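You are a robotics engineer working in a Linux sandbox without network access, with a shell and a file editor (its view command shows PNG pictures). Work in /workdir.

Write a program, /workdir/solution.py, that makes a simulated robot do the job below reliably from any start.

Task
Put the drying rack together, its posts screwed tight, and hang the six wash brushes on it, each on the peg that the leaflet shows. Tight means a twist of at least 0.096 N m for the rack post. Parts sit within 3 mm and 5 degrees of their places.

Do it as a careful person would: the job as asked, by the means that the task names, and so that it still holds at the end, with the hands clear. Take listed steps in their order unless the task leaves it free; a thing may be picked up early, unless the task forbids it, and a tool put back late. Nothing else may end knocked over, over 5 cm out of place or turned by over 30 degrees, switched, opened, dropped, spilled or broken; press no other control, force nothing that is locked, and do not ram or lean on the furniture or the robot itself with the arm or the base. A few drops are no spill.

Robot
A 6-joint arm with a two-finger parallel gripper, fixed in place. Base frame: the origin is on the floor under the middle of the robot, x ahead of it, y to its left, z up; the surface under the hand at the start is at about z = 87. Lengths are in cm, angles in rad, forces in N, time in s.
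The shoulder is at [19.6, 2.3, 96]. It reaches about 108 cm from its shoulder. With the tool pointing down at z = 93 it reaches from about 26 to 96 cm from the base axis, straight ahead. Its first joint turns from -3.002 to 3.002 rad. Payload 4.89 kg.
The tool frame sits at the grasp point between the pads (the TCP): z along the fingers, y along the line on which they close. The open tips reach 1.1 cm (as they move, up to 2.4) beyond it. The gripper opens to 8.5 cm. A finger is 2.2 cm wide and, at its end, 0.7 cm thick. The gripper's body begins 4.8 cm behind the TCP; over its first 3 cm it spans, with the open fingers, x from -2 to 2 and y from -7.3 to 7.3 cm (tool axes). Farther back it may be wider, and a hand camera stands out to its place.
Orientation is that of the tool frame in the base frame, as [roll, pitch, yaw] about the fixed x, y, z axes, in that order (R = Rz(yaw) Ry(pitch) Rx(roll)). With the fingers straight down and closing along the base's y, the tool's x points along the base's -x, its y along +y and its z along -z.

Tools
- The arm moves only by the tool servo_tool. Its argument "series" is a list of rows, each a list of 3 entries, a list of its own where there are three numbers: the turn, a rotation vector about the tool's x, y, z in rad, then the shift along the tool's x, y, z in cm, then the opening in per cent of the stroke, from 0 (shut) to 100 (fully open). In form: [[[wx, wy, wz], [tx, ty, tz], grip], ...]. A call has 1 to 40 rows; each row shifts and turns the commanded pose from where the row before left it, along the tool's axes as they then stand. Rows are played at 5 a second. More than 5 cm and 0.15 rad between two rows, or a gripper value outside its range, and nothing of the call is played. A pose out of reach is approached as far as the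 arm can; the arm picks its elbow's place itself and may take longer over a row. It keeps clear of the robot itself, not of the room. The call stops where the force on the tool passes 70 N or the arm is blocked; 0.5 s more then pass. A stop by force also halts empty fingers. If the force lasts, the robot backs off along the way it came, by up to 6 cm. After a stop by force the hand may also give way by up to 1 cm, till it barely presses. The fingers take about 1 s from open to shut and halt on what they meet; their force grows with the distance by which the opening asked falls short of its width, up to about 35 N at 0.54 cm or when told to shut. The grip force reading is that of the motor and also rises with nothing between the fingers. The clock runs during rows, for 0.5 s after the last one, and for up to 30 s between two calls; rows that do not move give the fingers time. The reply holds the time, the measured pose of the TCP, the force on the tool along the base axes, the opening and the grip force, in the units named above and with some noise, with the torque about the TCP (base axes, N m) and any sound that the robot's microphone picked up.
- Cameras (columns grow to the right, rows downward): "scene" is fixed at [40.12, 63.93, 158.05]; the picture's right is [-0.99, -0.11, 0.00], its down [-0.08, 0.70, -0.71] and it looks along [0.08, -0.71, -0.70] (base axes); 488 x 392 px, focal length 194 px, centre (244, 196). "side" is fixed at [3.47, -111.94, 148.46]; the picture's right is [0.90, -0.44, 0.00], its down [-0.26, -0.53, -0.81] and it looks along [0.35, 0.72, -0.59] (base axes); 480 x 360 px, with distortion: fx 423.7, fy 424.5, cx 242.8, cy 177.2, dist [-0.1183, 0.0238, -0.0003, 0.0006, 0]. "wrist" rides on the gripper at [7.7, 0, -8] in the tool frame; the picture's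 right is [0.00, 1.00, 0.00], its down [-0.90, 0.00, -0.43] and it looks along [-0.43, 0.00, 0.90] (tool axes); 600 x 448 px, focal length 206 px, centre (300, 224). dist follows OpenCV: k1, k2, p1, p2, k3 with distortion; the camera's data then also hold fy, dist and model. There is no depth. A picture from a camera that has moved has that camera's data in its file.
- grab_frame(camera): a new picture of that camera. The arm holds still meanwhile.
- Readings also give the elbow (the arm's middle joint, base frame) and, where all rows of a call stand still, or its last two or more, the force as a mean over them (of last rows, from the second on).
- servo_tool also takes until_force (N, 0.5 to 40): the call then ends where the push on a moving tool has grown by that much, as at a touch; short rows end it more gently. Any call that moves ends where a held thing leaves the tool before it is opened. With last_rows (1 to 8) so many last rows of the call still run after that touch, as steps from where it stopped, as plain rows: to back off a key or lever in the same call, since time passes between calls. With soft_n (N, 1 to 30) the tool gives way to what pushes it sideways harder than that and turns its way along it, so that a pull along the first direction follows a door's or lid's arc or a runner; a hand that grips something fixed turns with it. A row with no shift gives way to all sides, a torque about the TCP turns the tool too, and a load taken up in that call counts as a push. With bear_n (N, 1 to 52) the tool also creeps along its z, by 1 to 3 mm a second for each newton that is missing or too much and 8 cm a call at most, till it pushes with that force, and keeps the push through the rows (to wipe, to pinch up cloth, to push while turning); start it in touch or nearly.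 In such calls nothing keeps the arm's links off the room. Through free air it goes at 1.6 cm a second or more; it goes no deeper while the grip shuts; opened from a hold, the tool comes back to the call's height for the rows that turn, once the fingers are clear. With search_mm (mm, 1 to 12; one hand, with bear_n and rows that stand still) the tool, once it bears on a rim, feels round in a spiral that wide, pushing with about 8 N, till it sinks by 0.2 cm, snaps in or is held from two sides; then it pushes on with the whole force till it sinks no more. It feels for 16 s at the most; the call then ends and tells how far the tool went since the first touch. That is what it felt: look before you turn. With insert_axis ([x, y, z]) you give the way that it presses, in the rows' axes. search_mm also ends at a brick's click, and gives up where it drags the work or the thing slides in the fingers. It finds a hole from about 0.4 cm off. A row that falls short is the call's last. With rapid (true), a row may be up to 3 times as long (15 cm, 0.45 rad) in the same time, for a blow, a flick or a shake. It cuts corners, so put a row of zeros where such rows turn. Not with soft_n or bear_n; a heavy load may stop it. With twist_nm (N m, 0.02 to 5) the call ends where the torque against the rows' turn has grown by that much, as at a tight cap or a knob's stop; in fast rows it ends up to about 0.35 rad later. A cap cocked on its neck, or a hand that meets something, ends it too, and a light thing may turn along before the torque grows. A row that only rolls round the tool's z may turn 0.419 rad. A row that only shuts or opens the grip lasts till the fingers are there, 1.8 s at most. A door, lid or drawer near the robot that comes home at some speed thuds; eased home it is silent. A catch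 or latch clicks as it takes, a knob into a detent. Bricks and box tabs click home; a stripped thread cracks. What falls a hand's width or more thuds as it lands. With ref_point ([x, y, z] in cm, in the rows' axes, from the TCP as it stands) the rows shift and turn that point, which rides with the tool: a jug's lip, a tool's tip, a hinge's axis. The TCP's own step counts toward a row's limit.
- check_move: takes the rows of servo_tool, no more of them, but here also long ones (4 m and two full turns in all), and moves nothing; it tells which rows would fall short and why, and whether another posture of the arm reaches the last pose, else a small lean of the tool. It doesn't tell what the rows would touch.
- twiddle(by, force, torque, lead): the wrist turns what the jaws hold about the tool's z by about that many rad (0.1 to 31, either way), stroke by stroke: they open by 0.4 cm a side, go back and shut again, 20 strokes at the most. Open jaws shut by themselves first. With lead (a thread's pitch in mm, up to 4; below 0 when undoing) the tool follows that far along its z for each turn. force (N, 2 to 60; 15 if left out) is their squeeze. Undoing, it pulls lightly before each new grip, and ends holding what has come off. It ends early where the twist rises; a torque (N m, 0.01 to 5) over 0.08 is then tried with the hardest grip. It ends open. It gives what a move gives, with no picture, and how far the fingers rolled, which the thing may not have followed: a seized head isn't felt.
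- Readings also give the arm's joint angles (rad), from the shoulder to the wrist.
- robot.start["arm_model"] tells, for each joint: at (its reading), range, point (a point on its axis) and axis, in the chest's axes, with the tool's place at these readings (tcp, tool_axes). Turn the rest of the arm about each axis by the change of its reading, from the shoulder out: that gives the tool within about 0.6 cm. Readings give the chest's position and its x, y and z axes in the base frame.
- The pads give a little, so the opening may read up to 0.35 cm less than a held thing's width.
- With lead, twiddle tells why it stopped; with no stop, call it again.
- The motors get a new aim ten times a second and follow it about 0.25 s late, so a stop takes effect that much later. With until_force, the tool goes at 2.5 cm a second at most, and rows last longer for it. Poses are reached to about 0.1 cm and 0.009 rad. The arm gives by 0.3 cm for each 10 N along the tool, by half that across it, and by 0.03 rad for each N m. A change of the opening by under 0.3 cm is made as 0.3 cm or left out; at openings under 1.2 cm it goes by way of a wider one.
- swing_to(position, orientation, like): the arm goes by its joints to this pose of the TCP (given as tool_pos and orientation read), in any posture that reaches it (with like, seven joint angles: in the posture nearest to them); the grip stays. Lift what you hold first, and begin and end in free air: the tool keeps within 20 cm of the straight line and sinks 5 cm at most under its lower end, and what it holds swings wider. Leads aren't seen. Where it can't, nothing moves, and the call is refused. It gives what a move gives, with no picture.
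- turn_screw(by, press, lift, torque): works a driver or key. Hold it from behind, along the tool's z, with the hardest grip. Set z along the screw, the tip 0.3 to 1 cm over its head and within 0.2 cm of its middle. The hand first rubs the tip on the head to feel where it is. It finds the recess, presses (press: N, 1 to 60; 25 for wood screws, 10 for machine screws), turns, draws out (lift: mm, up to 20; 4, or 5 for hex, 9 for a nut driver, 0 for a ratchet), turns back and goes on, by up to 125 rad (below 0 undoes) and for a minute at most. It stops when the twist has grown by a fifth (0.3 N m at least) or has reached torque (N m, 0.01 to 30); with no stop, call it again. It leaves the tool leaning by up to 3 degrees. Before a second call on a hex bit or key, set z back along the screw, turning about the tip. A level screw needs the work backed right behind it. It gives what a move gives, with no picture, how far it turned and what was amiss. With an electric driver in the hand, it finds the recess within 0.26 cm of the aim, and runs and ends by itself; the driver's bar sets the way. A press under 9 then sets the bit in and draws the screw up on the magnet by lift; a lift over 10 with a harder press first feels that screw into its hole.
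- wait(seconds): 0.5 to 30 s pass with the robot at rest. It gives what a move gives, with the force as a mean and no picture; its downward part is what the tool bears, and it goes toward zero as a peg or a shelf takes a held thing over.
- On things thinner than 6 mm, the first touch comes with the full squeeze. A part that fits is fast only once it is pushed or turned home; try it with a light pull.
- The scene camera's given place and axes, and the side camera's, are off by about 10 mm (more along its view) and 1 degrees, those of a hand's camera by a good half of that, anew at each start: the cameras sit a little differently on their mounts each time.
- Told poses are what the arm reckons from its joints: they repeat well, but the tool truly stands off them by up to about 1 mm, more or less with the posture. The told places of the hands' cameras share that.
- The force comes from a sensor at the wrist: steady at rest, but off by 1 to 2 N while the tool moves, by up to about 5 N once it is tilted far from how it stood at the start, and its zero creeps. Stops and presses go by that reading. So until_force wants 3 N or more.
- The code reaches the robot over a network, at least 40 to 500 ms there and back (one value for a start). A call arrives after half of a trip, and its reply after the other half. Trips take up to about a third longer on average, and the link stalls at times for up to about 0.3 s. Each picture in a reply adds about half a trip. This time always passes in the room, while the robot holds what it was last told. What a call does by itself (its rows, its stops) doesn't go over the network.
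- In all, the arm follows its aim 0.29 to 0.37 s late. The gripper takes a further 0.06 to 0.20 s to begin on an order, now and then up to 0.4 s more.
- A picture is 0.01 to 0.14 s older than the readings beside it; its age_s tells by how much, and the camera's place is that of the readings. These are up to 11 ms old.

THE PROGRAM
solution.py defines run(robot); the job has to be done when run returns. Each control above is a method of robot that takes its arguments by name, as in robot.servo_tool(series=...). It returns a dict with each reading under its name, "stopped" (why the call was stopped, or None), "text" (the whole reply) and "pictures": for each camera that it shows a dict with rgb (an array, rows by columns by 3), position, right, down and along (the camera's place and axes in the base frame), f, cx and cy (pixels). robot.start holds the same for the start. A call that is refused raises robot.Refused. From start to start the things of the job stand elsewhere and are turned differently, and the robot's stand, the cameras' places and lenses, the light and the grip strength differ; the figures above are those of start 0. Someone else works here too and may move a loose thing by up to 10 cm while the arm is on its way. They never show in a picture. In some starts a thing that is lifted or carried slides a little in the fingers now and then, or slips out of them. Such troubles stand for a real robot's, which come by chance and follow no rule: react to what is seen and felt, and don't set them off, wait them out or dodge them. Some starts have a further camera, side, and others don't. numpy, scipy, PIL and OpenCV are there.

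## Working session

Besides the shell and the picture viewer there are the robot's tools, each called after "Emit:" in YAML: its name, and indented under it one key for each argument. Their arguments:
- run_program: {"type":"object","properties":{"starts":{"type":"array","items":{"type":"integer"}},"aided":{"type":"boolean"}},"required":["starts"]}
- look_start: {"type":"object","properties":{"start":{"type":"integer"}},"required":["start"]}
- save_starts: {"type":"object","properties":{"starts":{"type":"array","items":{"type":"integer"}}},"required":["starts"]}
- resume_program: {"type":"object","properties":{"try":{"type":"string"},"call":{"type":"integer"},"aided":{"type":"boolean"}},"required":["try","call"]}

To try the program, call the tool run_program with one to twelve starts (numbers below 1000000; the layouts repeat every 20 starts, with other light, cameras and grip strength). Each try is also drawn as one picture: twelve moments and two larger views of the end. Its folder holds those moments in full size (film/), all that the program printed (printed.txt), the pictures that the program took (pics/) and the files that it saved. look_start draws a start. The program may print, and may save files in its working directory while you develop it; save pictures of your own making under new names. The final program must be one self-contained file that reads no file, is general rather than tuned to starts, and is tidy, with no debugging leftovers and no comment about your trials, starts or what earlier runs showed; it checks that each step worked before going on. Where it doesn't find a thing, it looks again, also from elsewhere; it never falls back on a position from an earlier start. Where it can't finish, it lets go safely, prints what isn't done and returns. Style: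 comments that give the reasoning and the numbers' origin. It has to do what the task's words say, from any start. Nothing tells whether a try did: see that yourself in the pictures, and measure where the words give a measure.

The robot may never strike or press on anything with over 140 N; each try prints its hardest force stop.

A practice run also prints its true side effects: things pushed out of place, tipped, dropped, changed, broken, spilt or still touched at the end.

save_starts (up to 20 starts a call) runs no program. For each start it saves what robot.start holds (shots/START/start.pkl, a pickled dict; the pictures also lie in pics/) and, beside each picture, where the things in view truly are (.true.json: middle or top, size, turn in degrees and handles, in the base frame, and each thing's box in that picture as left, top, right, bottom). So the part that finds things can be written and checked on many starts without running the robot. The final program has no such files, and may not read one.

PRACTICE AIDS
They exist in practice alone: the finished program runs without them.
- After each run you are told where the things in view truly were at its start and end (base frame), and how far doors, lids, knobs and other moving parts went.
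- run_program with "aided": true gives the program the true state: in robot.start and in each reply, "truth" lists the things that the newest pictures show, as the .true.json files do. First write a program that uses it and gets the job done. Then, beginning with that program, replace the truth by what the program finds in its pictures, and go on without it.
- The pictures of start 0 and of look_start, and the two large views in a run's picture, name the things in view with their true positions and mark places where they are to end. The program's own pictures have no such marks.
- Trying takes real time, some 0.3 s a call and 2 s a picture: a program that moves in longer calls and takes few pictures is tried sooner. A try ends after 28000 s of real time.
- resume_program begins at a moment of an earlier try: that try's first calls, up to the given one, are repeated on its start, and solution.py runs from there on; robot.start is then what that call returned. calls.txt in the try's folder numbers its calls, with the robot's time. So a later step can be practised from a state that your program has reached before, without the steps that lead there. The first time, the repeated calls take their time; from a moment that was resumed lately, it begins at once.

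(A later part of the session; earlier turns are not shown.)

Emit:
run_program:
  starts: [5,16,25,24]
  aided: true

```text
start 5: the program ran to its end; ended at 760 s after 281 calls; force stops 0; side effects: none; picture: runs/023_start5/film.png
truly, at the start (base frame, cm): drying rack base middle [43.4, -64.3, 88.6], turned 80.0 degrees; drip dish middle [31.4, -56.3, 87.8], turned -100.0 degrees; drip dish middle [31.0, -71.3, 87.8], turned -89.0 degrees; peg rail middle [22.2, -60.9, 87.8], turned 100.0 degrees; red wash brush middle [27.8, -36.9, 88.5], turned -81.0 degrees; yellow wash brush middle [26.1, -24.7, 88.5], turned -81.0 degrees; green wash brush middle [29.4, -45.0, 88.5], turned -81.0 degrees; blue wash brush middle [27.1, -28.7, 88.5], turned -81.0 degrees; white wash brush middle [29.2, -40.8, 88.5], turned -81.0 degrees; black wash brush middle [28.1, -32.7, 88.5], turned -81.0 degrees; rack post middle [42.8, -28.8, 97.6], turned -96.0 degrees; rack post middle [42.2, -35.2, 97.6], turned -96.0 degrees; brush rest middle [28.6, -34.7, 87.6], turned -81.0 degrees
truly, at the end (base frame, cm): drying rack base middle [43.0, -64.2, 88.6], turned -100.0 degrees; drip dish middle [42.3, -58.2, 89.1], turned -100.0 degrees; drip dish middle [40.3, -69.6, 89.1], turned -100.0 degrees; peg rail middle [43.9, -64.3, 106.6], turned -100.0 degrees; red wash brush middle [44.2, -54.7, 99.6], turned -100.0 degrees; yellow wash brush middle [43.6, -58.4, 99.8], turned -100.0 degrees; green wash brush middle [43.2, -62.2, 100.1], turned -99.0 degrees; blue wash brush middle [42.5, -65.9, 100.2], turned -100.0 degrees; white wash brush middle [41.9, -69.7, 100.5], turned -100.0 degrees; black wash brush middle [41.0, -73.3, 100.6],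 turned -100.0 degrees; rack post middle [46.7, -57.1, 98.4], turned 82.0 degrees; rack post middle [44.1, -72.1, 98.4], turned 82.0 degrees; drying rack leaflet middle [62.3, -61.5, 100.3], turned -90.0 degrees; dropper middle [35.0, -83.0, 87.7], turned -160.0 degrees; brush rest middle [28.6, -34.7, 87.6], turned -81.0 degrees; lid middle [57.0, -29.0, 103.7], turned -180.0 degrees
truly, parts that move: art cupboard drawer slides from 0 (shut) to 445 (open) mm: 0 at the start, 0 to 0 on the way, 0 at the end
 l0.63 n750 step [-0.01   0.034  0.041  0.004  0.     0.003] mid [ 43.847 -64.262 106.64 ]
      fit red brush v[73, 74] s0.70 l0.88 n556 step [-0.001  0.039  0.108 -0.026 -0.019  0.004] mid [ 44.211 -54.674  99.692]
      fit yellow brush v[73, 74] s0.80 l0.90 n512 step [-0.017  0.063  0.04  -0.036 -0.006 -0.   ] mid [ 43.577 -58.401  99.868]
      fit green brush v[73, 74] s0.78 l0.83 n412 step [ 0.013 -0.054 -0.267  0.016  0.003 -0.014] mid [ 43.256 -62.169 100.099]
      fit blue brush v[73, 74] s0.77 l0.80 n412 step [-0.03   0.005 -0.173  0.01   0.003 -0.009] mid [ 42.498 -65.903 100.275]
      fit white brush v[73, 74] s0.69 l0.92 n413 step [ 0.043 -0.094 -0.246  0.016  0.    -0.021] mid [ 41.922 -69.658 100.534]
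      fit black brush v[73, 74] s0.76 l0.49 n397 step [-0.012  0.048  0.008  0.063 -0.    -0.013] mid [ 40.953 -73.323 100.704]
The rack is built, and the brushes hang on it.
............................................................................................................................................................................................................................................................................................................................................................................................................................................................................................................................................................................................................................................................................................................................................................................................................................................................................................................................................................................................................................................................................................................................................................................................................................................................................................................................................................................................................................................................................................................................................................
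#133 rail: it slipped out of the fingers
#217 blue brush: it slipped out of the fingers
cpu 56

start 16: the program ran to its end; ended at 895 s after 283 calls; force stops 0; side effects: none; picture: runs/023_start16/film.png
truly, at the start (base frame, cm): drying rack base middle [58.7, -69.8, 88.6], turned 98.0 degrees; drip dish middle [47.4, -56.9, 87.8], turned -102.0 degrees; drip dish middle [47.6, -73.2, 87.8], turned -80.0 degrees; peg rail middle [37.7, -69.2, 87.8], turned -81.0 degrees; red wash brush middle [41.1, -38.8, 88.5], turned -94.0 degrees; yellow wash brush middle [42.1, -26.5, 88.5], turned -94.0 degrees; green wash brush middle [41.0, -47.0, 88.5], turned -94.0 degrees; blue wash brush middle [42.2, -30.7, 88.5], turned -94.0 degrees; white wash brush middle [41.6, -42.9, 88.5], turned -94.0 degrees; black wash brush middle [42.4, -34.8, 88.5], turned -94.0 degrees; rack post middle [56.2, -41.7, 97.6], turned -95.0 degrees; rack post middle [55.6, -48.1, 97.6], turned -95.0 degrees; brush rest middle [42.4, -36.8, 87.6], turned -94.0 degrees; post holder middle [55.9, -44.9, 88.1], turned -95.0 degrees
truly, at the end (base frame, cm): drying rack base middle [47.6, -63.3, 88.6], turned -83.0 degrees; drip dish middle [45.2, -57.8, 89.1], turned -83.0 degrees; drip dish middle [46.7, -69.2, 89.1], turned -83.0 degrees; peg rail middle [48.6, -63.2, 106.6], turned -83.0 degrees; red wash brush middle [46.1, -53.9, 99.5], turned -82.0 degrees; yellow wash brush middle [46.7, -57.6, 99.8], turned -82.0 degrees; green wash brush middle [47.3, -61.4, 100.0], turned -82.0 degrees; blue wash brush middle [48.0, -65.2, 100.2], turned -83.0 degrees; white wash brush middle [48.4, -68.9, 100.4], turned -82.0 degrees; black wash brush middle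 [48.5, -72.7, 100.6], turned -81.0 degrees; rack post middle [49.1, -55.4, 98.4], turned 97.0 degrees; rack post middle [51.1, -70.5, 98.4], turned 96.0 degrees; post holder middle [55.9, -44.9, 88.1], turned -95.0 degrees; brush rest middle [42.4, -36.8, 87.6], turned -94.0 degrees; dropper middle [50.0, -88.0, 87.7], turned -160.0 degrees; drying rack leaflet middle [77.0, -66.9, 100.3], turned -90.0 degrees
truly, parts that move: art cupboard drawer slides from 0 (shut) to 445 (open) mm: 0 at the start, 0 to 0 on the way, 0 at the end
4 -69.231  89.075]
      fit rail v[76, 77] s0.65 l0.50 n757 step [0.052 0.163 0.043 0.015 0.002 0.   ] mid [ 48.561 -63.18  106.524]
      fit red brush v[76, 77] s0.55 l0.71 n573 step [ 0.053  0.208  0.021  0.006 -0.019  0.008] mid [ 46.007 -53.855  99.773]
      fit yellow brush v[76, 77] s0.69 l0.74 n499 step [-0.035  0.068  0.099  0.003 -0.043 -0.022] mid [ 46.688 -57.518  99.735]
      fit green brush v[76, 77] s0.64 l0.71 n427 step [-0.005  0.114 -0.29  -0.004 -0.011 -0.014] mid [ 47.384 -61.293  99.864]
      fit blue brush v[76, 77] s0.61 l0.77 n395 step [-0.084  0.003 -0.44  -0.     0.011  0.013] mid [ 48.108 -65.175 100.048]
      fit white brush v[76, 77] s0.69 l0.87 n412 step [-0.042  0.093 -0.274 -0.014  0.012 -0.001] mid [ 48.423 -68.923 100.352]
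      fit black brush v[76, 77] s0.62 l0.35 n401 step [-0.128  0.094 -0.035  0.05   0.011 -0.009] mid [ 48.626 -72.675 100.452]
The rack is built, and the brushes hang on it.
............................................................................................................................................................................................................................................................................................................................................................................................................................................................................................................................................................................................................................................................................................................................................................................................................................................................................................................................................................................................................................................................................................................................................................................................................................................................................................................................................................................................................................................................................................................................................................
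#72 right dish: the dish is not where it was
cpu 64

start 25: the program ran to its end; ended at 770 s after 277 calls; force stops 0; side effects: none; picture: runs/023_start25/film.png
truly, at the start (base frame, cm): drying rack base middle [43.4, -64.3, 88.6], turned 80.0 degrees; drip dish middle [31.3, -56.3, 87.8], turned -100.0 degrees; drip dish middle [31.0, -71.4, 87.8], turned -89.0 degrees; peg rail middle [22.2, -60.9, 87.8], turned 100.0 degrees; red wash brush middle [27.7, -36.9, 88.5], turned -81.0 degrees; yellow wash brush middle [26.1, -24.7, 88.5], turned -81.0 degrees; green wash brush middle [29.4, -45.0, 88.5], turned -81.0 degrees; blue wash brush middle [27.1, -28.7, 88.5], turned -81.0 degrees; white wash brush middle [29.1, -40.9, 88.5], turned -81.0 degrees; black wash brush middle [28.1, -32.7, 88.5], turned -81.0 degrees; rack post middle [42.8, -28.8, 97.6], turned -96.0 degrees; rack post middle [42.2, -35.2, 97.6], turned -96.0 degrees
truly, at the end (base frame, cm): drying rack base middle [42.8, -64.3, 88.6], turned -100.0 degrees; drip dish middle [42.2, -58.2, 89.1], turned -100.0 degrees; drip dish middle [40.1, -69.7, 89.1], turned -100.0 degrees; peg rail middle [43.7, -64.4, 106.6], turned -100.0 degrees; red wash brush middle [44.3, -54.9, 99.6], turned -100.0 degrees; yellow wash brush middle [43.6, -58.7, 99.8], turned -101.0 degrees; green wash brush middle [43.3, -62.4, 100.0], turned -100.0 degrees; blue wash brush middle [42.3, -66.1, 100.2], turned -100.0 degrees; white wash brush middle [41.6, -69.9, 100.4], turned -100.0 degrees; black wash brush middle [41.2, -73.7, 100.6], turned -99.0 degrees; rack post middle [46.6, -57.2, 98.4], turned 77.0 degrees; rack post middle [43.9, -72.2, 98.4], turned 82.0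 degrees; drying rack leaflet middle [62.2, -61.5, 100.3], turned -90.0 degrees; dropper middle [35.0, -83.0, 87.7], turned -160.0 degrees; brush rest middle [28.6, -34.7, 87.6], turned -81.0 degrees; lid middle [57.0, -29.0, 103.7], turned 180.0 degrees
truly, parts that move: art cupboard drawer slides from 0 (shut) to 445 (open) mm: 0 at the start, 0 to 0 on the way, 0 at the end
ep [-0.069  0.124 -0.065  0.051  0.007  0.003] mid [ 42.252 -58.224  89.133]
      fit rail v[76, 77] s0.63 l0.55 n728 step [ 0.024  0.217 -0.028  0.011  0.003  0.006] mid [ 43.803 -64.499 106.581]
      fit red brush v[76, 77] s0.59 l0.75 n554 step [ 0.008  0.016 -0.109 -0.006 -0.024 -0.001] mid [ 44.167 -54.854  99.773]
      fit yellow brush v[76, 77] s0.61 l0.82 n512 step [-0.046 -0.034 -0.307 -0.047 -0.006  0.001] mid [ 43.575 -58.667  99.875]
      fit green brush v[76, 77] s0.59 l0.62 n428 step [-0.033  0.051 -0.526 -0.004  0.025  0.009] mid [ 43.385 -62.461 100.022]
      fit blue brush v[76, 77] s0.53 l0.66 n389 step [-0.057  0.006 -0.434 -0.018  0.01   0.017] mid [ 42.424 -66.237 100.226]
      fit white brush v[76, 77] s0.63 l0.77 n425 step [-0.002  0.1   -0.147  0.036  0.013  0.025] mid [ 41.592 -69.945 100.485]
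      fit black brush v[76, 77] s0.60 l0.37 n417 step [-0.019 -0.104 -0.441  0.044  0.007  0.02 ] mid [ 41.236 -73.821 100.638]
Not in place: green brush.
............................................................................................................................................................................................................................................................................................................................................................................................................................................................................................................................................................................................................................................................................................................................................................................................................................................................................................................................................................................................................................................................................................................................................................................................................................................................................................................................................................................................................................................................................................................................................................

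cpu 61

start 24: the program ran to its end; ended at 663 s after 230 calls; force stops 0; side effects: none; picture: runs/023_start24/film.png
truly, at the start (base frame, cm): drying rack base middle [47.4, -58.2, 88.6], turned -85.0 degrees; drip dish middle [37.1, -51.6, 87.8], turned -91.0 degrees; drip dish middle [36.5, -64.7, 87.8], turned -98.0 degrees; peg rail middle [26.8, -62.0, 87.8], turned -97.0 degrees; red wash brush middle [33.2, -29.7, 88.5], turned -80.0 degrees; yellow wash brush middle [31.3, -17.6, 88.5], turned -80.0 degrees; green wash brush middle [34.9, -37.7, 88.5], turned -80.0 degrees; blue wash brush middle [32.4, -21.5, 88.5], turned -80.0 degrees; white wash brush middle [34.6, -33.6, 88.5], turned -80.0 degrees; black wash brush middle [33.5, -25.5, 88.5], turned -80.0 degrees; rack post middle [50.1, -23.7, 97.6], turned -106.0 degrees; rack post middle [48.4, -29.9, 97.6], turned -106.0 degrees
truly, at the end (base frame, cm): drying rack base middle [47.4, -58.2, 88.6], turned -85.0 degrees; drip dish middle [45.2, -52.6, 89.1], turned -85.0 degrees; drip dish middle [46.2, -64.1, 89.1], turned -85.0 degrees; peg rail middle [48.3, -58.1, 106.6], turned -85.0 degrees; red wash brush middle [46.1, -48.8, 99.6], turned -85.0 degrees; yellow wash brush middle [46.5, -52.5, 99.8], turned -85.0 degrees; green wash brush middle [46.9, -56.3, 100.0], turned -85.0 degrees; blue wash brush middle [47.2, -60.1, 100.2], turned -85.0 degrees; white wash brush middle [47.7, -63.8, 100.4], turned -85.0 degrees; black wash brush middle [47.8, -67.7, 100.6], turned -85.0 degrees; rack post middle [49.2, -50.4, 98.4], turned 80.0 degrees; rack post middle [50.6, -65.6, 98.4], turned 85.0 degrees; drying rack leaflet middle [66.4, -57.1, 100.3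], turned -92.0 degrees; dropper middle [40.0, -78.0, 87.7], turned -160.0 degrees; brush rest middle [34.0, -27.5, 87.6], turned -80.0 degrees; lid middle [62.0, -24.0, 103.7], turned -180.0 degrees
truly, parts that move: art cupboard drawer slides from 0 (shut) to 445 (open) mm: 0 at the start, 0 to 0 on the way, 0 at the end
.241  0.035 -0.018 -0.009] mid [ 46.102 -64.149  89.35 ]
      fit rail v[57, 58] s0.63 l0.62 n767 step [ 0.039  0.098  0.029 -0.008  0.006  0.005] mid [ 48.302 -58.171 106.582]
      fit red brush v[57, 58] s0.57 l0.90 n559 step [-0.102  0.1   -0.143  0.003 -0.006  0.002] mid [ 46.214 -48.699  99.584]
      fit yellow brush v[57, 58] s0.64 l0.95 n499 step [-0.037  0.039 -0.179 -0.016  0.003 -0.015] mid [ 46.571 -52.44   99.808]
      fit green brush v[57, 58] s0.53 l0.86 n423 step [-0.124  0.08  -0.233 -0.005  0.008 -0.003] mid [ 46.991 -56.247  99.924]
      fit blue brush v[57, 58] s0.58 l0.84 n416 step [-0.06  -0.01  -0.127  0.005  0.015 -0.009] mid [ 47.218 -60.078 100.179]
      fit white brush v[57, 58] s0.59 l0.96 n422 step [-0.019  0.002 -0.313  0.003  0.005 -0.015] mid [ 47.751 -63.816 100.424]
      fit black brush v[57, 58] s0.55 l0.62 n395 step [ 0.037 -0.023 -0.089  0.035  0.027 -0.   ] mid [ 47.809 -67.689 100.638]
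The rack is built, and the brushes hang on it.
............................................................................................................................................................................................................................................................................................................................................................................................................................................................................................................................................................................................................................................................................................................................................................................................................................................................................................................................................................................................................................................................................................................................................................................................................................................................................................................................................................................................................................................................................................................................................................

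cpu 48
```

```bash
cd /workdir/tools; cat t19.py; ls ../runs | tail -5; for r in 023_start5 023_start16 023_start25 023_start24; do echo $r; python3 t19.py $r 2>&1 | tail -12 | cut -c1-200; done
```

```text
from log import *
for run in sys.argv[1:]:
    job=open_log(run); print(run)
    last={}
    for n,g in enumerate(job.G):
        T={t['name']:t for t in g['truth'] or []}
        if 'peg rail' not in T or T['peg rail']['centre'][2]<105: continue
        r=T['peg rail']; R=level(*r['centre'],np.radians(r['yaw']))
        st=job.G[min(n+1,len(job.G)-1)]['state']
        Rm=st[job.things.index(job.rail)][0]
        R=level(*r['centre'],heading(Rm))
        out=[]
        for k,b in enumerate(job.brushes):
            t=T.get(b.part.name.replace(' ',' wash '))
            if t and t['centre'][2]>95:
                p=apply(inv(R),t['centre'])-(PEGS[k],-1.2,-0.29-(t['size'][2]/2-.94))
                out.append('%s%s %5.2f %5.2f %5.2f y%d t%d'%('*' if g['held']==job.things.index(b) else ' ',b.part.name[:3],*p,t['yaw']-r['yaw'],t['tilt']))
        print(n,'rail',r['centre'],r['tilt'],'|'.join(out))
019_start5
023_start16
023_start24
023_start25
023_start5
023_start5
63 rail [43.9, -64.3, 106.6] 1  red -0.01 -0.17 -0.10 y0 t1| yel -0.04 -0.22 -0.10 y0 t1| gre -0.05  0.15  0.00 y1 t1|*blu  0.09 -2.61  0.20 y0 t1
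64 rail [43.9, -64.3, 106.6] 1  red -0.01 -0.16 -0.10 y0 t1| yel -0.04 -0.21 -0.10 y0 t1| gre -0.05  0.15  0.00 y1 t1| blu -0.07 -0.00 -0.10 y0 t1
65 rail [43.9, -64.3, 106.6] 1  red -0.01 -0.16 -0.10 y0 t1| yel -0.04 -0.21 -0.10 y0 t1| gre -0.05  0.15  0.00 y1 t1| blu -0.07 -0.00 -0.10 y0 t1
66 rail [43.9, -64.3, 106.6] 1  red -0.01 -0.18 -0.10 y0 t1| yel -0.04 -0.22 -0.10 y0 t1| gre -0.05  0.14  0.00 y1 t1| blu -0.06  0.00 -0.10 y0 t1|*whi  0.04 -3.67  0.10 y0 t1
67 rail [43.9, -64.3, 106.6] 1  red -0.00 -0.19 -0.10 y0 t1| yel -0.04 -0.23 -0.10 y0 t1| gre -0.04  0.14  0.00 y1 t1| blu -0.06  0.00 -0.10 y0 t1|*whi  0.06 -2.65  0.20 y0 t1
68 rail [43.9, -64.3, 106.6] 1  red -0.01 -0.17 -0.10 y0 t1| yel -0.04 -0.22 -0.10 y0 t1| gre -0.05  0.15  0.00 y1 t1| blu -0.06  0.00 -0.10 y0 t1| whi -0.03  0.17  0.00 y0 t2
69 rail [43.9, -64.3, 106.6] 1  red -0.01 -0.17 -0.10 y0 t1| yel -0.04 -0.22 -0.10 y0 t1| gre -0.05  0.15  0.00 y1 t1| blu -0.06  0.00 -0.10 y0 t1| whi -0.03  0.17  0.00 y0 t2
70 rail [43.9, -64.3, 106.6] 1  red -0.00 -0.19 -0.10 y0 t1| yel -0.04 -0.23 -0.10 y0 t1| gre -0.04  0.14  0.00 y1 t1| blu -0.06  0.00 -0.10 y0 t1| whi -0.03  0.18  0.00 y0 t2|*bla -0.01 -3.61  0.20 y
71 rail [43.9, -64.3, 106.6] 1  red -0.01 -0.17 -0.10 y0 t1| yel -0.04 -0.22 -0.10 y0 t1| gre -0.05  0.15  0.00 y1 t1| blu -0.06 -0.00 -0.10 y0 t1| whi -0.04  0.17  0.00 y0 t2|*bla  0.00 -2.61  0.20 y
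72 rail [43.9, -64.3, 106.6] 1  red -0.00 -0.19 -0.10 y0 t1| yel -0.06 -0.13 -0.10 y0 t1| gre -0.04  0.14  0.00 y1 t1| blu -0.08  0.10 -0.10 y0 t1| whi -0.03  0.18  0.00 y0 t2| bla -0.13 -0.08 -0.10 y
73 rail [43.9, -64.3, 106.6] 1  red -0.00 -0.19 -0.10 y0 t1| yel -0.06 -0.13 -0.10 y0 t1| gre -0.04  0.14  0.00 y1 t1| blu -0.08  0.10 -0.10 y0 t1| whi -0.03  0.18  0.00 y0 t2| bla -0.13 -0.08 -0.10 y
74 rail [43.9, -64.3, 106.6] 1  red -0.00 -0.19 -0.10 y0 t1| yel -0.06 -0.13 -0.10 y0 t1| gre -0.04  0.14  0.00 y1 t1| blu -0.08  0.10 -0.10 y0 t1| whi -0.03  0.18  0.00 y0 t2| bla -0.13 -0.08 -0.10 y
023_start16
66 rail [48.6, -63.2, 106.6] 3  red -0.05 -0.06 -0.10 y1 t2| yel -0.10  0.05 -0.10 y1 t3| gre -0.15  0.16 -0.10 y1 t3| blu  0.00  0.34 -0.10 y0 t3| whi -0.08  0.25 -0.10 y1 t3
67 rail [48.6, -63.2, 106.6] 3  red -0.04 -0.08 -0.10 y1 t2| yel -0.10  0.04 -0.10 y1 t3| gre -0.15  0.15 -0.10 y1 t3| blu  0.01  0.35 -0.10 y0 t3| whi -0.07  0.27 -0.10 y1 t3|*bla -0.02 -3.46  0.10 y
68 rail [48.6, -63.2, 106.6] 3  red -0.04 -0.09 -0.10 y1 t2| yel -0.10  0.03 -0.10 y1 t3| gre -0.15  0.15 -0.10 y1 t3| blu  0.01  0.35 -0.10 y0 t3| whi -0.07  0.27 -0.10 y1 t3|*bla  0.01 -2.45  0.20 y
69 rail [48.6, -63.2, 106.6] 3  red -0.04 -0.10 -0.20 y1 t2| yel -0.10  0.03 -0.10 y1 t3| gre -0.05  0.14 -0.10 y1 t3| blu  0.01  0.35 -0.10 y0 t3| whi -0.07  0.28 -0.10 y1 t3| bla -0.09 -0.11 -0.10 y
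70 rail [48.6, -63.2, 106.6] 3  red -0.04 -0.10 -0.20 y1 t2| yel -0.10  0.03 -0.10 y1 t3| gre -0.05  0.14 -0.10 y1 t3| blu  0.01  0.35 -0.10 y0 t3| whi -0.07  0.28 -0.10 y1 t3| bla -0.09 -0.11 -0.10 y
71 rail [48.6, -63.2, 106.6] 3  red -0.05 -0.07 -0.20 y1 t2| yel -0.10  0.05 -0.10 y1 t3| gre -0.05  0.15 -0.10 y1 t3| blu  0.00  0.34 -0.10 y0 t3| whi -0.07  0.26 -0.10 y1 t3| bla -0.09 -0.14 -0.10 y
72 rail [48.6, -63.2, 106.6] 3  red -0.05 -0.07 -0.20 y1 t2| yel -0.10  0.05 -0.10 y1 t3| gre -0.05  0.15 -0.10 y1 t3| blu  0.00  0.34 -0.10 y0 t3| whi -0.07  0.26 -0.10 y1 t3| bla -0.09 -0.14 -0.10 y
73 rail [48.6, -63.2, 106.6] 3  red -0.05 -0.07 -0.20 y1 t2| yel -0.10  0.05 -0.10 y1 t3| gre -0.05  0.15 -0.10 y1 t3| blu  0.00  0.34 -0.10 y0 t3| whi -0.07  0.26 -0.10 y1 t3| bla -0.09 -0.14 -0.10 y
74 rail [48.6, -63.2, 106.6] 3  red -0.05 -0.07 -0.20 y1 t2| yel -0.10  0.05 -0.10 y1 t3| gre -0.05  0.15 -0.10 y1 t3| blu  0.00  0.34 -0.10 y0 t3| whi -0.07  0.26 -0.10 y1 t3| bla -0.09 -0.14 -0.10 y
75 rail [48.6, -63.2, 106.6] 3  red -0.05 -0.07 -0.20 y1 t2| yel -0.10  0.05 -0.10 y1 t3| gre -0.05  0.15 -0.10 y1 t3| blu  0.00  0.34 -0.10 y0 t3| whi -0.07  0.26 -0.10 y1 t3| bla -0.09 -0.14 -0.10 y
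76 rail [48.6, -63.2, 106.6] 3  red -0.05 -0.07 -0.20 y1 t2| yel -0.10  0.05 -0.10 y1 t3| gre -0.05  0.15 -0.10 y1 t3| blu  0.00  0.34 -0.10 y0 t3| whi -0.07  0.26 -0.10 y1 t3| bla -0.09 -0.14 -0.10 y
77 rail [48.6, -63.2, 106.6] 3  red -0.05 -0.07 -0.20 y1 t2| yel -0.10  0.05 -0.10 y1 t3| gre -0.05  0.15 -0.10 y1 t3| blu  0.00  0.34 -0.10 y0 t3| whi -0.07  0.26 -0.10 y1 t3| bla -0.09 -0.14 -0.10 y
023_start25
66 rail [43.7, -64.4, 106.6] 2  red  0.05  0.04 -0.10 y0 t2| yel  0.12  0.05 -0.10 y-1 t2| gre  0.01  0.44 -0.10 y0 t2| blu  0.03  0.14 -0.10 y0 t2| whi  0.09  0.15 -0.10 y0 t2| bla  0.10  0.45 -0.10 
67 rail [43.7, -64.4, 106.6] 2  red  0.05  0.04 -0.10 y0 t2| yel  0.12  0.05 -0.10 y-1 t2| gre  0.01  0.44 -0.10 y0 t2| blu  0.03  0.14 -0.10 y0 t2| whi  0.09  0.15 -0.10 y0 t2| bla  0.10  0.45 -0.10 
68 rail [43.7, -64.4, 106.6] 2  red  0.05  0.04 -0.10 y0 t2| yel  0.12  0.05 -0.10 y-1 t2| gre  0.01  0.44 -0.10 y0 t2| blu  0.03  0.14 -0.10 y0 t2| whi  0.09  0.15 -0.10 y0 t2| bla  0.10  0.45 -0.10 
69 rail [43.7, -64.4, 106.6] 2  red  0.05  0.04 -0.10 y0 t2| yel  0.12  0.05 -0.10 y-1 t2| gre  0.01  0.44 -0.10 y0 t2| blu  0.03  0.14 -0.10 y0 t2| whi  0.09  0.15 -0.10 y0 t2| bla  0.10  0.45 -0.10 
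70 rail [43.7, -64.4, 106.6] 2  red  0.05  0.04 -0.10 y0 t2| yel  0.12  0.05 -0.10 y-1 t2| gre  0.01  0.44 -0.10 y0 t2| blu  0.03  0.14 -0.10 y0 t2| whi  0.09  0.15 -0.10 y0 t2| bla  0.10  0.45 -0.10 
71 rail [43.7, -64.4, 106.6] 2  red  0.04  0.10 -0.10 y0 t2| yel  0.11  0.09 -0.10 y-1 t2| gre  0.00  0.45 -0.10 y0 t2| blu  0.02  0.12 -0.10 y0 t2| whi  0.09  0.11 -0.10 y0 t2| bla  0.10  0.39 -0.10 
72 rail [43.7, -64.4, 106.6] 2  red  0.04  0.10 -0.10 y0 t2| yel  0.11  0.09 -0.10 y-1 t2| gre  0.00  0.45 -0.10 y0 t2| blu  0.02  0.12 -0.10 y0 t2| whi  0.09  0.11 -0.10 y0 t2| bla  0.10  0.39 -0.10 
73 rail [43.7, -64.4, 106.6] 2  red  0.04  0.10 -0.10 y0 t2| yel  0.11  0.09 -0.10 y-1 t2| gre  0.00  0.45 -0.10 y0 t2| blu  0.02  0.12 -0.10 y0 t2| whi  0.09  0.11 -0.10 y0 t2| bla  0.10  0.39 -0.10 
74 rail [43.7, -64.4, 106.6] 2  red  0.04  0.10 -0.10 y0 t2| yel  0.11  0.09 -0.10 y-1 t2| gre  0.00  0.45 -0.10 y0 t2| blu  0.02  0.12 -0.10 y0 t2| whi  0.09  0.11 -0.10 y0 t2| bla  0.10  0.39 -0.10 
75 rail [43.7, -64.4, 106.6] 2  red  0.04  0.10 -0.10 y0 t2| yel  0.11  0.09 -0.10 y-1 t2| gre  0.00  0.45 -0.10 y0 t2| blu  0.02  0.12 -0.10 y0 t2| whi  0.09  0.11 -0.10 y0 t2| bla  0.10  0.39 -0.10 
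76 rail [43.7, -64.4, 106.6] 2  red  0.04  0.10 -0.10 y0 t2| yel  0.11  0.09 -0.10 y-1 t2| gre  0.00  0.45 -0.10 y0 t2| blu  0.02  0.12 -0.10 y0 t2| whi  0.09  0.11 -0.10 y0 t2| bla  0.10  0.39 -0.10 
77 rail [43.7, -64.4, 106.6] 2  red  0.04  0.10 -0.10 y0 t2| yel  0.11  0.09 -0.10 y-1 t2| gre  0.00  0.45 -0.10 y0 t2| blu  0.02  0.12 -0.10 y0 t2| whi  0.09  0.11 -0.10 y0 t2| bla  0.10  0.39 -0.10 
023_start24
47 rail [48.3, -58.1, 106.6] 1  red  0.05 -0.22 -0.10 y0 t1| yel -0.03 -0.13 -0.10 y0 t1| gre -0.01 -0.05 -0.10 y0 t1|*blu -0.01 -2.57  0.30 y0 t2
48 rail [48.3, -58.1, 106.6] 1  red  0.05 -0.20 -0.10 y0 t1| yel -0.03 -0.11 -0.10 y0 t2| gre -0.01 -0.04 -0.10 y0 t1| blu -0.00 -0.07 -0.10 y0 t1
49 rail [48.3, -58.1, 106.6] 1  red  0.05 -0.20 -0.10 y0 t1| yel -0.03 -0.11 -0.10 y0 t2| gre -0.01 -0.04 -0.10 y0 t1| blu -0.00 -0.07 -0.10 y0 t1
50 rail [48.3, -58.1, 106.6] 1  red  0.05 -0.24 -0.10 y0 t1| yel -0.03 -0.14 -0.10 y0 t2| gre -0.01 -0.05 -0.10 y0 t1| blu  0.00 -0.06 -0.10 y0 t1|*whi  0.02 -3.68  0.10 y0 t1
51 rail [48.3, -58.1, 106.6] 1  red  0.05 -0.24 -0.10 y0 t1| yel -0.03 -0.14 -0.10 y0 t2| gre -0.01 -0.05 -0.10 y0 t1| blu  0.00 -0.06 -0.10 y0 t1|*whi  0.02 -2.48  0.20 y0 t2
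52 rail [48.3, -58.1, 106.6] 1  red  0.05 -0.24 -0.10 y0 t1| yel -0.03 -0.14 -0.10 y0 t2| gre -0.01 -0.05 -0.10 y0 t1| blu  0.00 -0.06 -0.10 y0 t1| whi -0.07  0.14 -0.10 y0 t2
53 rail [48.3, -58.1, 106.6] 1  red  0.05 -0.24 -0.10 y0 t1| yel -0.03 -0.14 -0.10 y0 t2| gre -0.01 -0.05 -0.10 y0 t1| blu  0.00 -0.06 -0.10 y0 t1| whi -0.07  0.14 -0.10 y0 t2
54 rail [48.3, -58.1, 106.6] 1  red  0.05 -0.19 -0.10 y0 t1| yel -0.03 -0.11 -0.10 y0 t2| gre -0.01 -0.04 -0.10 y0 t1| blu -0.00 -0.07 -0.10 y0 t1| whi -0.07  0.11 -0.10 y0 t2|*bla -0.09 -3.73  0.30 y
55 rail [48.3, -58.1, 106.6] 1  red  0.05 -0.20 -0.10 y0 t1| yel -0.03 -0.12 -0.10 y0 t2| gre -0.01 -0.04 -0.10 y0 t1| blu -0.00 -0.07 -0.10 y0 t1| whi -0.07  0.12 -0.10 y0 t2|*bla  0.02 -2.52  0.30 y
56 rail [48.3, -58.1, 106.6] 1  red  0.05 -0.19 -0.10 y0 t1| yel -0.03 -0.11 -0.10 y0 t2| gre -0.01 -0.04 -0.10 y0 t1| blu -0.00 -0.07 -0.10 y0 t1| whi -0.07  0.11 -0.10 y0 t2| bla  0.02 -0.12 -0.10 y
57 rail [48.3, -58.1, 106.6] 1  red  0.05 -0.19 -0.10 y0 t1| yel -0.03 -0.11 -0.10 y0 t2| gre -0.01 -0.04 -0.10 y0 t1| blu -0.00 -0.07 -0.10 y0 t1| whi -0.07  0.11 -0.10 y0 t2| bla  0.02 -0.12 -0.10 y
58 rail [48.3, -58.1, 106.6] 1  red  0.05 -0.19 -0.10 y0 t1| yel -0.03 -0.11 -0.10 y0 t2| gre -0.01 -0.04 -0.10 y0 t1| blu -0.00 -0.07 -0.10 y0 t1| whi -0.07  0.11 -0.10 y0 t2| bla  0.02 -0.12 -0.10 y
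```

```bash
cd /workdir/tools; python3 t19.py 023_start25 | cut -c1-230 | sed -n '2,30p' | awk '{$2="";$3="";$4="";$5=""; print}' | sed 's/ y-\?[0-9]* t/ t/g'; awk '/^== green/{p=1} /^== blue/{p=0} p' ../runs/023_start25/printed.txt | cut -c1-190 | head -60
```

```text
37     0
38     0
39     0
40     0
41     0 *red 0.09 -3.53 0.30 t0
42     0 *red 0.02 -2.62 0.40 t0
43     0 red -0.12 -0.11 0.00 t1
44     0 red -0.12 -0.11 0.00 t1
45     0 red -0.12 -0.12 0.00 t1|*yel -0.01 -3.79 0.40 t0
46     0 red -0.12 -0.11 0.00 t1|*yel -0.01 -2.66 0.40 t0
47     0 red -0.02 -0.09 0.00 t1| yel 0.14 -0.09 -0.10 t1
48     0 red -0.02 -0.09 0.00 t1| yel 0.14 -0.09 -0.10 t1
49     0 red -0.02 -0.07 0.00 t1| yel 0.14 -0.08 -0.10 t1|*gre 0.12 -3.68 0.20 t1
50     0 red -0.02 -0.09 0.00 t1| yel 0.14 -0.09 -0.10 t1|*gre 0.10 -2.37 0.20 t0
51     1 red -0.04 0.02 -0.10 t1| yel 0.12 0.01 -0.10 t1| gre 0.12 0.38 -0.10 t1
52     1 red -0.04 0.02 -0.10 t1| yel 0.12 0.01 -0.10 t1| gre 0.12 0.38 -0.10 t1
53     1 red -0.04 0.03 -0.10 t1| yel 0.12 0.02 -0.10 t1| gre 0.12 0.38 -0.10 t1|*blu 0.13 -3.42 0.10 t3
54     1 red -0.04 0.01 -0.10 t1| yel 0.12 0.01 -0.10 t1| gre 0.12 0.38 -0.10 t1|*blu 0.08 -2.51 0.20 t2
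55     1 red -0.04 0.01 -0.10 t2| yel 0.12 0.01 -0.10 t1| gre 0.00 0.46 -0.10 t1| blu 0.04 0.02 -0.10 t1
56     1 red -0.04 0.01 -0.10 t2| yel 0.12 0.01 -0.10 t1| gre 0.00 0.46 -0.10 t1| blu 0.04 0.02 -0.10 t1
57     1 red -0.03 -0.04 -0.10 t2| yel 0.13 -0.02 -0.10 t1| gre 0.00 0.45 -0.10 t1| blu 0.04 0.03 -0.10 t1|*whi 0.05 -3.54 0.20 t2
58     1 red -0.04 0.00 -0.10 t2| yel 0.12 -0.00 -0.10 t1| gre 0.00 0.45 -0.10 t1| blu 0.04 0.02 -0.10 t1|*whi -0.07 -2.46 0.30 t1
59     2 red 0.06 0.04 -0.10 t2| yel 0.12 0.01 -0.10 t2| gre -0.00 0.46 -0.10 t2| blu 0.02 0.12 -0.10 t2| whi 0.08 0.09 -0.10 t2
60     2 red 0.06 0.04 -0.10 t2| yel 0.12 0.01 -0.10 t2| gre -0.00 0.46 -0.10 t2| blu 0.02 0.12 -0.10 t2| whi 0.08 0.09 -0.10 t2
61     2 red 0.06 0.00 -0.10 t2| yel 0.13 -0.01 -0.10 t2| gre 0.00 0.45 -0.10 t2| blu 0.02 0.13 -0.10 t2| whi 0.09 0.11 -0.10 t2|*bla 0.08 -3.47 0.10 t3
62     2 red 0.06 0.05 -0.10 t2| yel 0.12 0.02 -0.10 t2| gre -0.00 0.46 -0.10 t2| blu 0.02 0.12 -0.10 t2| whi 0.08 0.08 -0.10 t2|*bla -0.03 -2.42 0.20 t2
63     2 red 0.04 0.10 -0.10 t2| yel 0.11 0.09 -0.10 t2| gre 0.00 0.45 -0.10 t2| blu 0.02 0.13 -0.10 t2| whi 0.09 0.11 -0.10 t2| bla 0.10 0.40 -0.10 t3
64     2 red 0.04 0.10 -0.10 t2| yel 0.11 0.09 -0.10 t2| gre 0.00 0.45 -0.10 t2| blu 0.02 0.13 -0.10 t2| whi 0.09 0.11 -0.10 t2| bla 0.10 0.40 -0.10 t3
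65     2 red 0.05 0.04 -0.10 t2| yel 0.12 0.05 -0.10 t2| gre 0.01 0.44 -0.10 t2| blu 0.03 0.14 -0.10 t2| whi 0.09 0.15 -0.10 t2| bla 0.10 0.45 -0.10 t3
== green brush #180 cpu 45
    #181 servo t586 35  [33.62, -44.37, 95.66] F [-0.2, 0.6, 0.3] w 2.75  
    #182 view 48
      fit green brush v[48] s0.69 l0.92 n241 step [ 0.037 -0.042 -0.    -0.     0.    -0.002] mid [ 29.422 -44.996  88.599]
    #183 servo t587 2  [33.3, -44.46, 94.74] F [-0.1, 0.8, 0.1] w 2.75  
    #184 servo t590 9 {'until_force': 6.0} [31.95, -44.65, 90.99] F [-0.2, 0.7, 0.5] w 2.75  
    #185 servo t592 2  [31.95, -44.65, 91.0] F [0.0, 0.6, 0.4] w 1.36  
    #186 servo t593 4  [31.94, -44.63, 92.96] F [-0.3, 0.8, -1.1] w 1.36  
    #187 servo t598 17  [36.76, -61.31, 102.93] F [0.7, 0.6, -0.8] w 1.36  
    #188 view 49
      fit green brush v[49] s0.65 l0.28 n173 step [ 0.005 -0.091  0.047 -0.001 -0.002 -0.006] mid [ 39.114 -61.753 100.41 ]
      fit green brush v[49] s0.68 l0.29 n176 step [-0.101 -0.128  0.289  0.002 -0.019 -0.009] mid [ 38.975 -61.748 100.304]
      fit green brush v[49] s0.69 l0.29 n176 step [-0.104 -0.13   0.292  0.005 -0.024 -0.009] mid [ 39.006 -61.753 100.302]
      fit green brush v[49] s0.73 l0.29 n174 step [-0.107 -0.122  0.287  0.001 -0.029 -0.009] mid [ 39.042 -61.752 100.3  ]
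      fit base v[49] s0.58 l0.63 n593 step [ 0.039 -0.048 -0.004  0.004 -0.     0.007] mid [ 42.819 -64.31   88.645]
      fit rail v[49] s0.66 l0.00 n128 step [-0.016  0.002  0.029  0.014 -0.     0.   ] mid [ 43.57  -64.424 106.65 ]
    #189 servo t599 2  [38.13, -61.51, 102.9] F [0.2, 0.5, -0.3] w 1.36  
    #190 view 50
      fit green brush v[50] s0.75 l0.32 n174 step [ 0.015 -0.001 -0.02   0.001  0.     0.   ] mid [ 40.397 -61.973 100.262]
      fit green brush v[50] s0.74 l0.31 n177 step [ 0.085  0.006 -0.134 -0.001  0.02   0.002] mid [ 40.389 -61.972 100.332]
      fit green brush v[50] s0.70 l0.32 n175 step [ 0.03   0.001 -0.043  0.001  0.004  0.001] mid [ 40.395 -61.973 100.277]
      fit green brush v[50] s0.73 l0.31 n176 step [ 0.103  0.011 -0.142 -0.002  0.024  0.002] mid [ 40.373 -61.967 100.351]
      fit base v[50] s0.56 l0.64 n514 step [ 0.055 -0.045  0.021  0.003 -0.001  0.005] mid [ 42.822 -64.325  88.67 ]
      fit rail v[50] s0.65 l0.00 n119 step [-0.    -0.007  0.005 -0.005 -0.    -0.   ] mid [ 43.595 -64.44  106.67 ]
    #191 servo t601 2  [38.13, -61.54, 103.02] F [0.9, 0.3, -1.1] w 1.36  
      offset [ 0.057 -2.469 -0.005]
      offset [ 0.057 -2.469 -0.005]
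      offset [ 0.057 -2.469 -0.005]
    #192 servo t605 14 {'until_force': 3.0} [40.58, -61.94, 102.98] F [1.1, 0.3, -0.9] w 1.36  
      offset [ 0.02   0.005 -0.092]
    #193 servo t606 4  [40.65, -61.99, 102.81] F [0.6, 0.2, -0.5] w 1.36  
    #194 servo t608 2  [40.65, -61.99, 102.81] F [0.3, 0.2, -0.7] w 2.72  
    #195 servo t610 7  [36.04, -61.12, 104.55] F [0.8, 0.2, -0.4] w 2.72  
    #196 view 51
      fit base v[51] s0.50 l0.64 n712 step [ 0.041 -0.039  0.042  0.001  0.     0.006] mid [ 42.833 -64.315  88.691]
      fit rail v[51] s0.64 l0.08 n251 step [-0.005  0.005  0.022  0.021 -0.     0.   ] mid [ 43.625 -64.458 106.669]
      fit green brush v[51] s0.68 l0.71 n208 step [ 0.04   0.017 -0.541 -0.055  0.046  0.014] mid [ 43.219 -62.52  100.151]
== green brush #253 cpu 53
    #254 servo t729 6  [39.35, -57.47, 111.79] F [-0.1, -0.2, -0.9] w 2.69  
    #255 view 66
    #256 servo t733 15  [36.46, -49.07, 107.8] F [-0.2, 0.7, -0.7] w 2.69  
    #257 view 67
      fit green brush v[66, 67] s0.66 l0.41 n225 step [-0.217  0.135 -0.352  0.016 -0.003  0.005] mid [ 43.356 -62.385  99.893]
      fit green brush v[66, 67] s0.65 l0.45 n227 step [ 0.049  0.244 -0.146 -0.162 -0.009  0.015] mid [ 43.173 -62.311 100.152]
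      spot green brush cpu 1.5 [[ 27.  -46.2  89. ] s0.35 l0.04 n148] [[ 26.4 -46.5  87.4] s0.31 l0.04 n157] [[ 18.8 -41.5  87.2] s0.24 l0.05 n90]
    #258 servo t739 15  [40.16, -61.2, 113.57] F [0.7, 0.3, -1.5] w 2.69  
    #259 view 68
    #260 servo t742 8  [38.9, -61.6, 113.22] F [0.8, -0.3, -0.6] w 2.69  
    #261 view 69
      fit green brush v[66, 67, 68, 69] s0.64 l0.55 n674 step [ 0.189 -0.082 -0.148  0.022  0.02  -0.008] mid [ 43.363 -62.419 100.085]
      fit green brush v[68, 69] s0.63 l0.67 n451 step [-0.019 -0.011 -0.01  -0.022  0.002  0.   ] mid [ 43.358 -62.431 100.066]
      fit holder v[66, 67] s0.66 l0.87 n114 step [ 0.153  0.007 -0.     0.     0.     0.003] mid [ 42.535 -31.852  88.199]
      fit green brush v[66, 67] s0.62 l0.39 n239 step [-0.     0.019 -0.011  0.025  0.    -0.001] mid [ 43.372 -62.411 100.066]
== green brush #265 cpu 57
    #266 servo t751 5  [36.97, -53.33, 110.04] F [0.8, 0.3, -0.8] w 2.69  
    #267 view 72
    #268 servo t755 15  [36.45, -49.07, 107.72] F [0.3, 0.3, -0.4] w 2.69  
    #269 view 73
      fit green brush v[72, 73] s0.63 l0.42 n285 step [-0.161 -0.026 -0.44   0.027  0.007  0.001] mid [ 43.384 -62.483  99.893]
      fit green brush v[72, 73] s0.64 l0.41 n279 step [-0.162  0.179 -0.389  0.04   0.003  0.027] mid [ 43.37  -62.442  99.893]
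```

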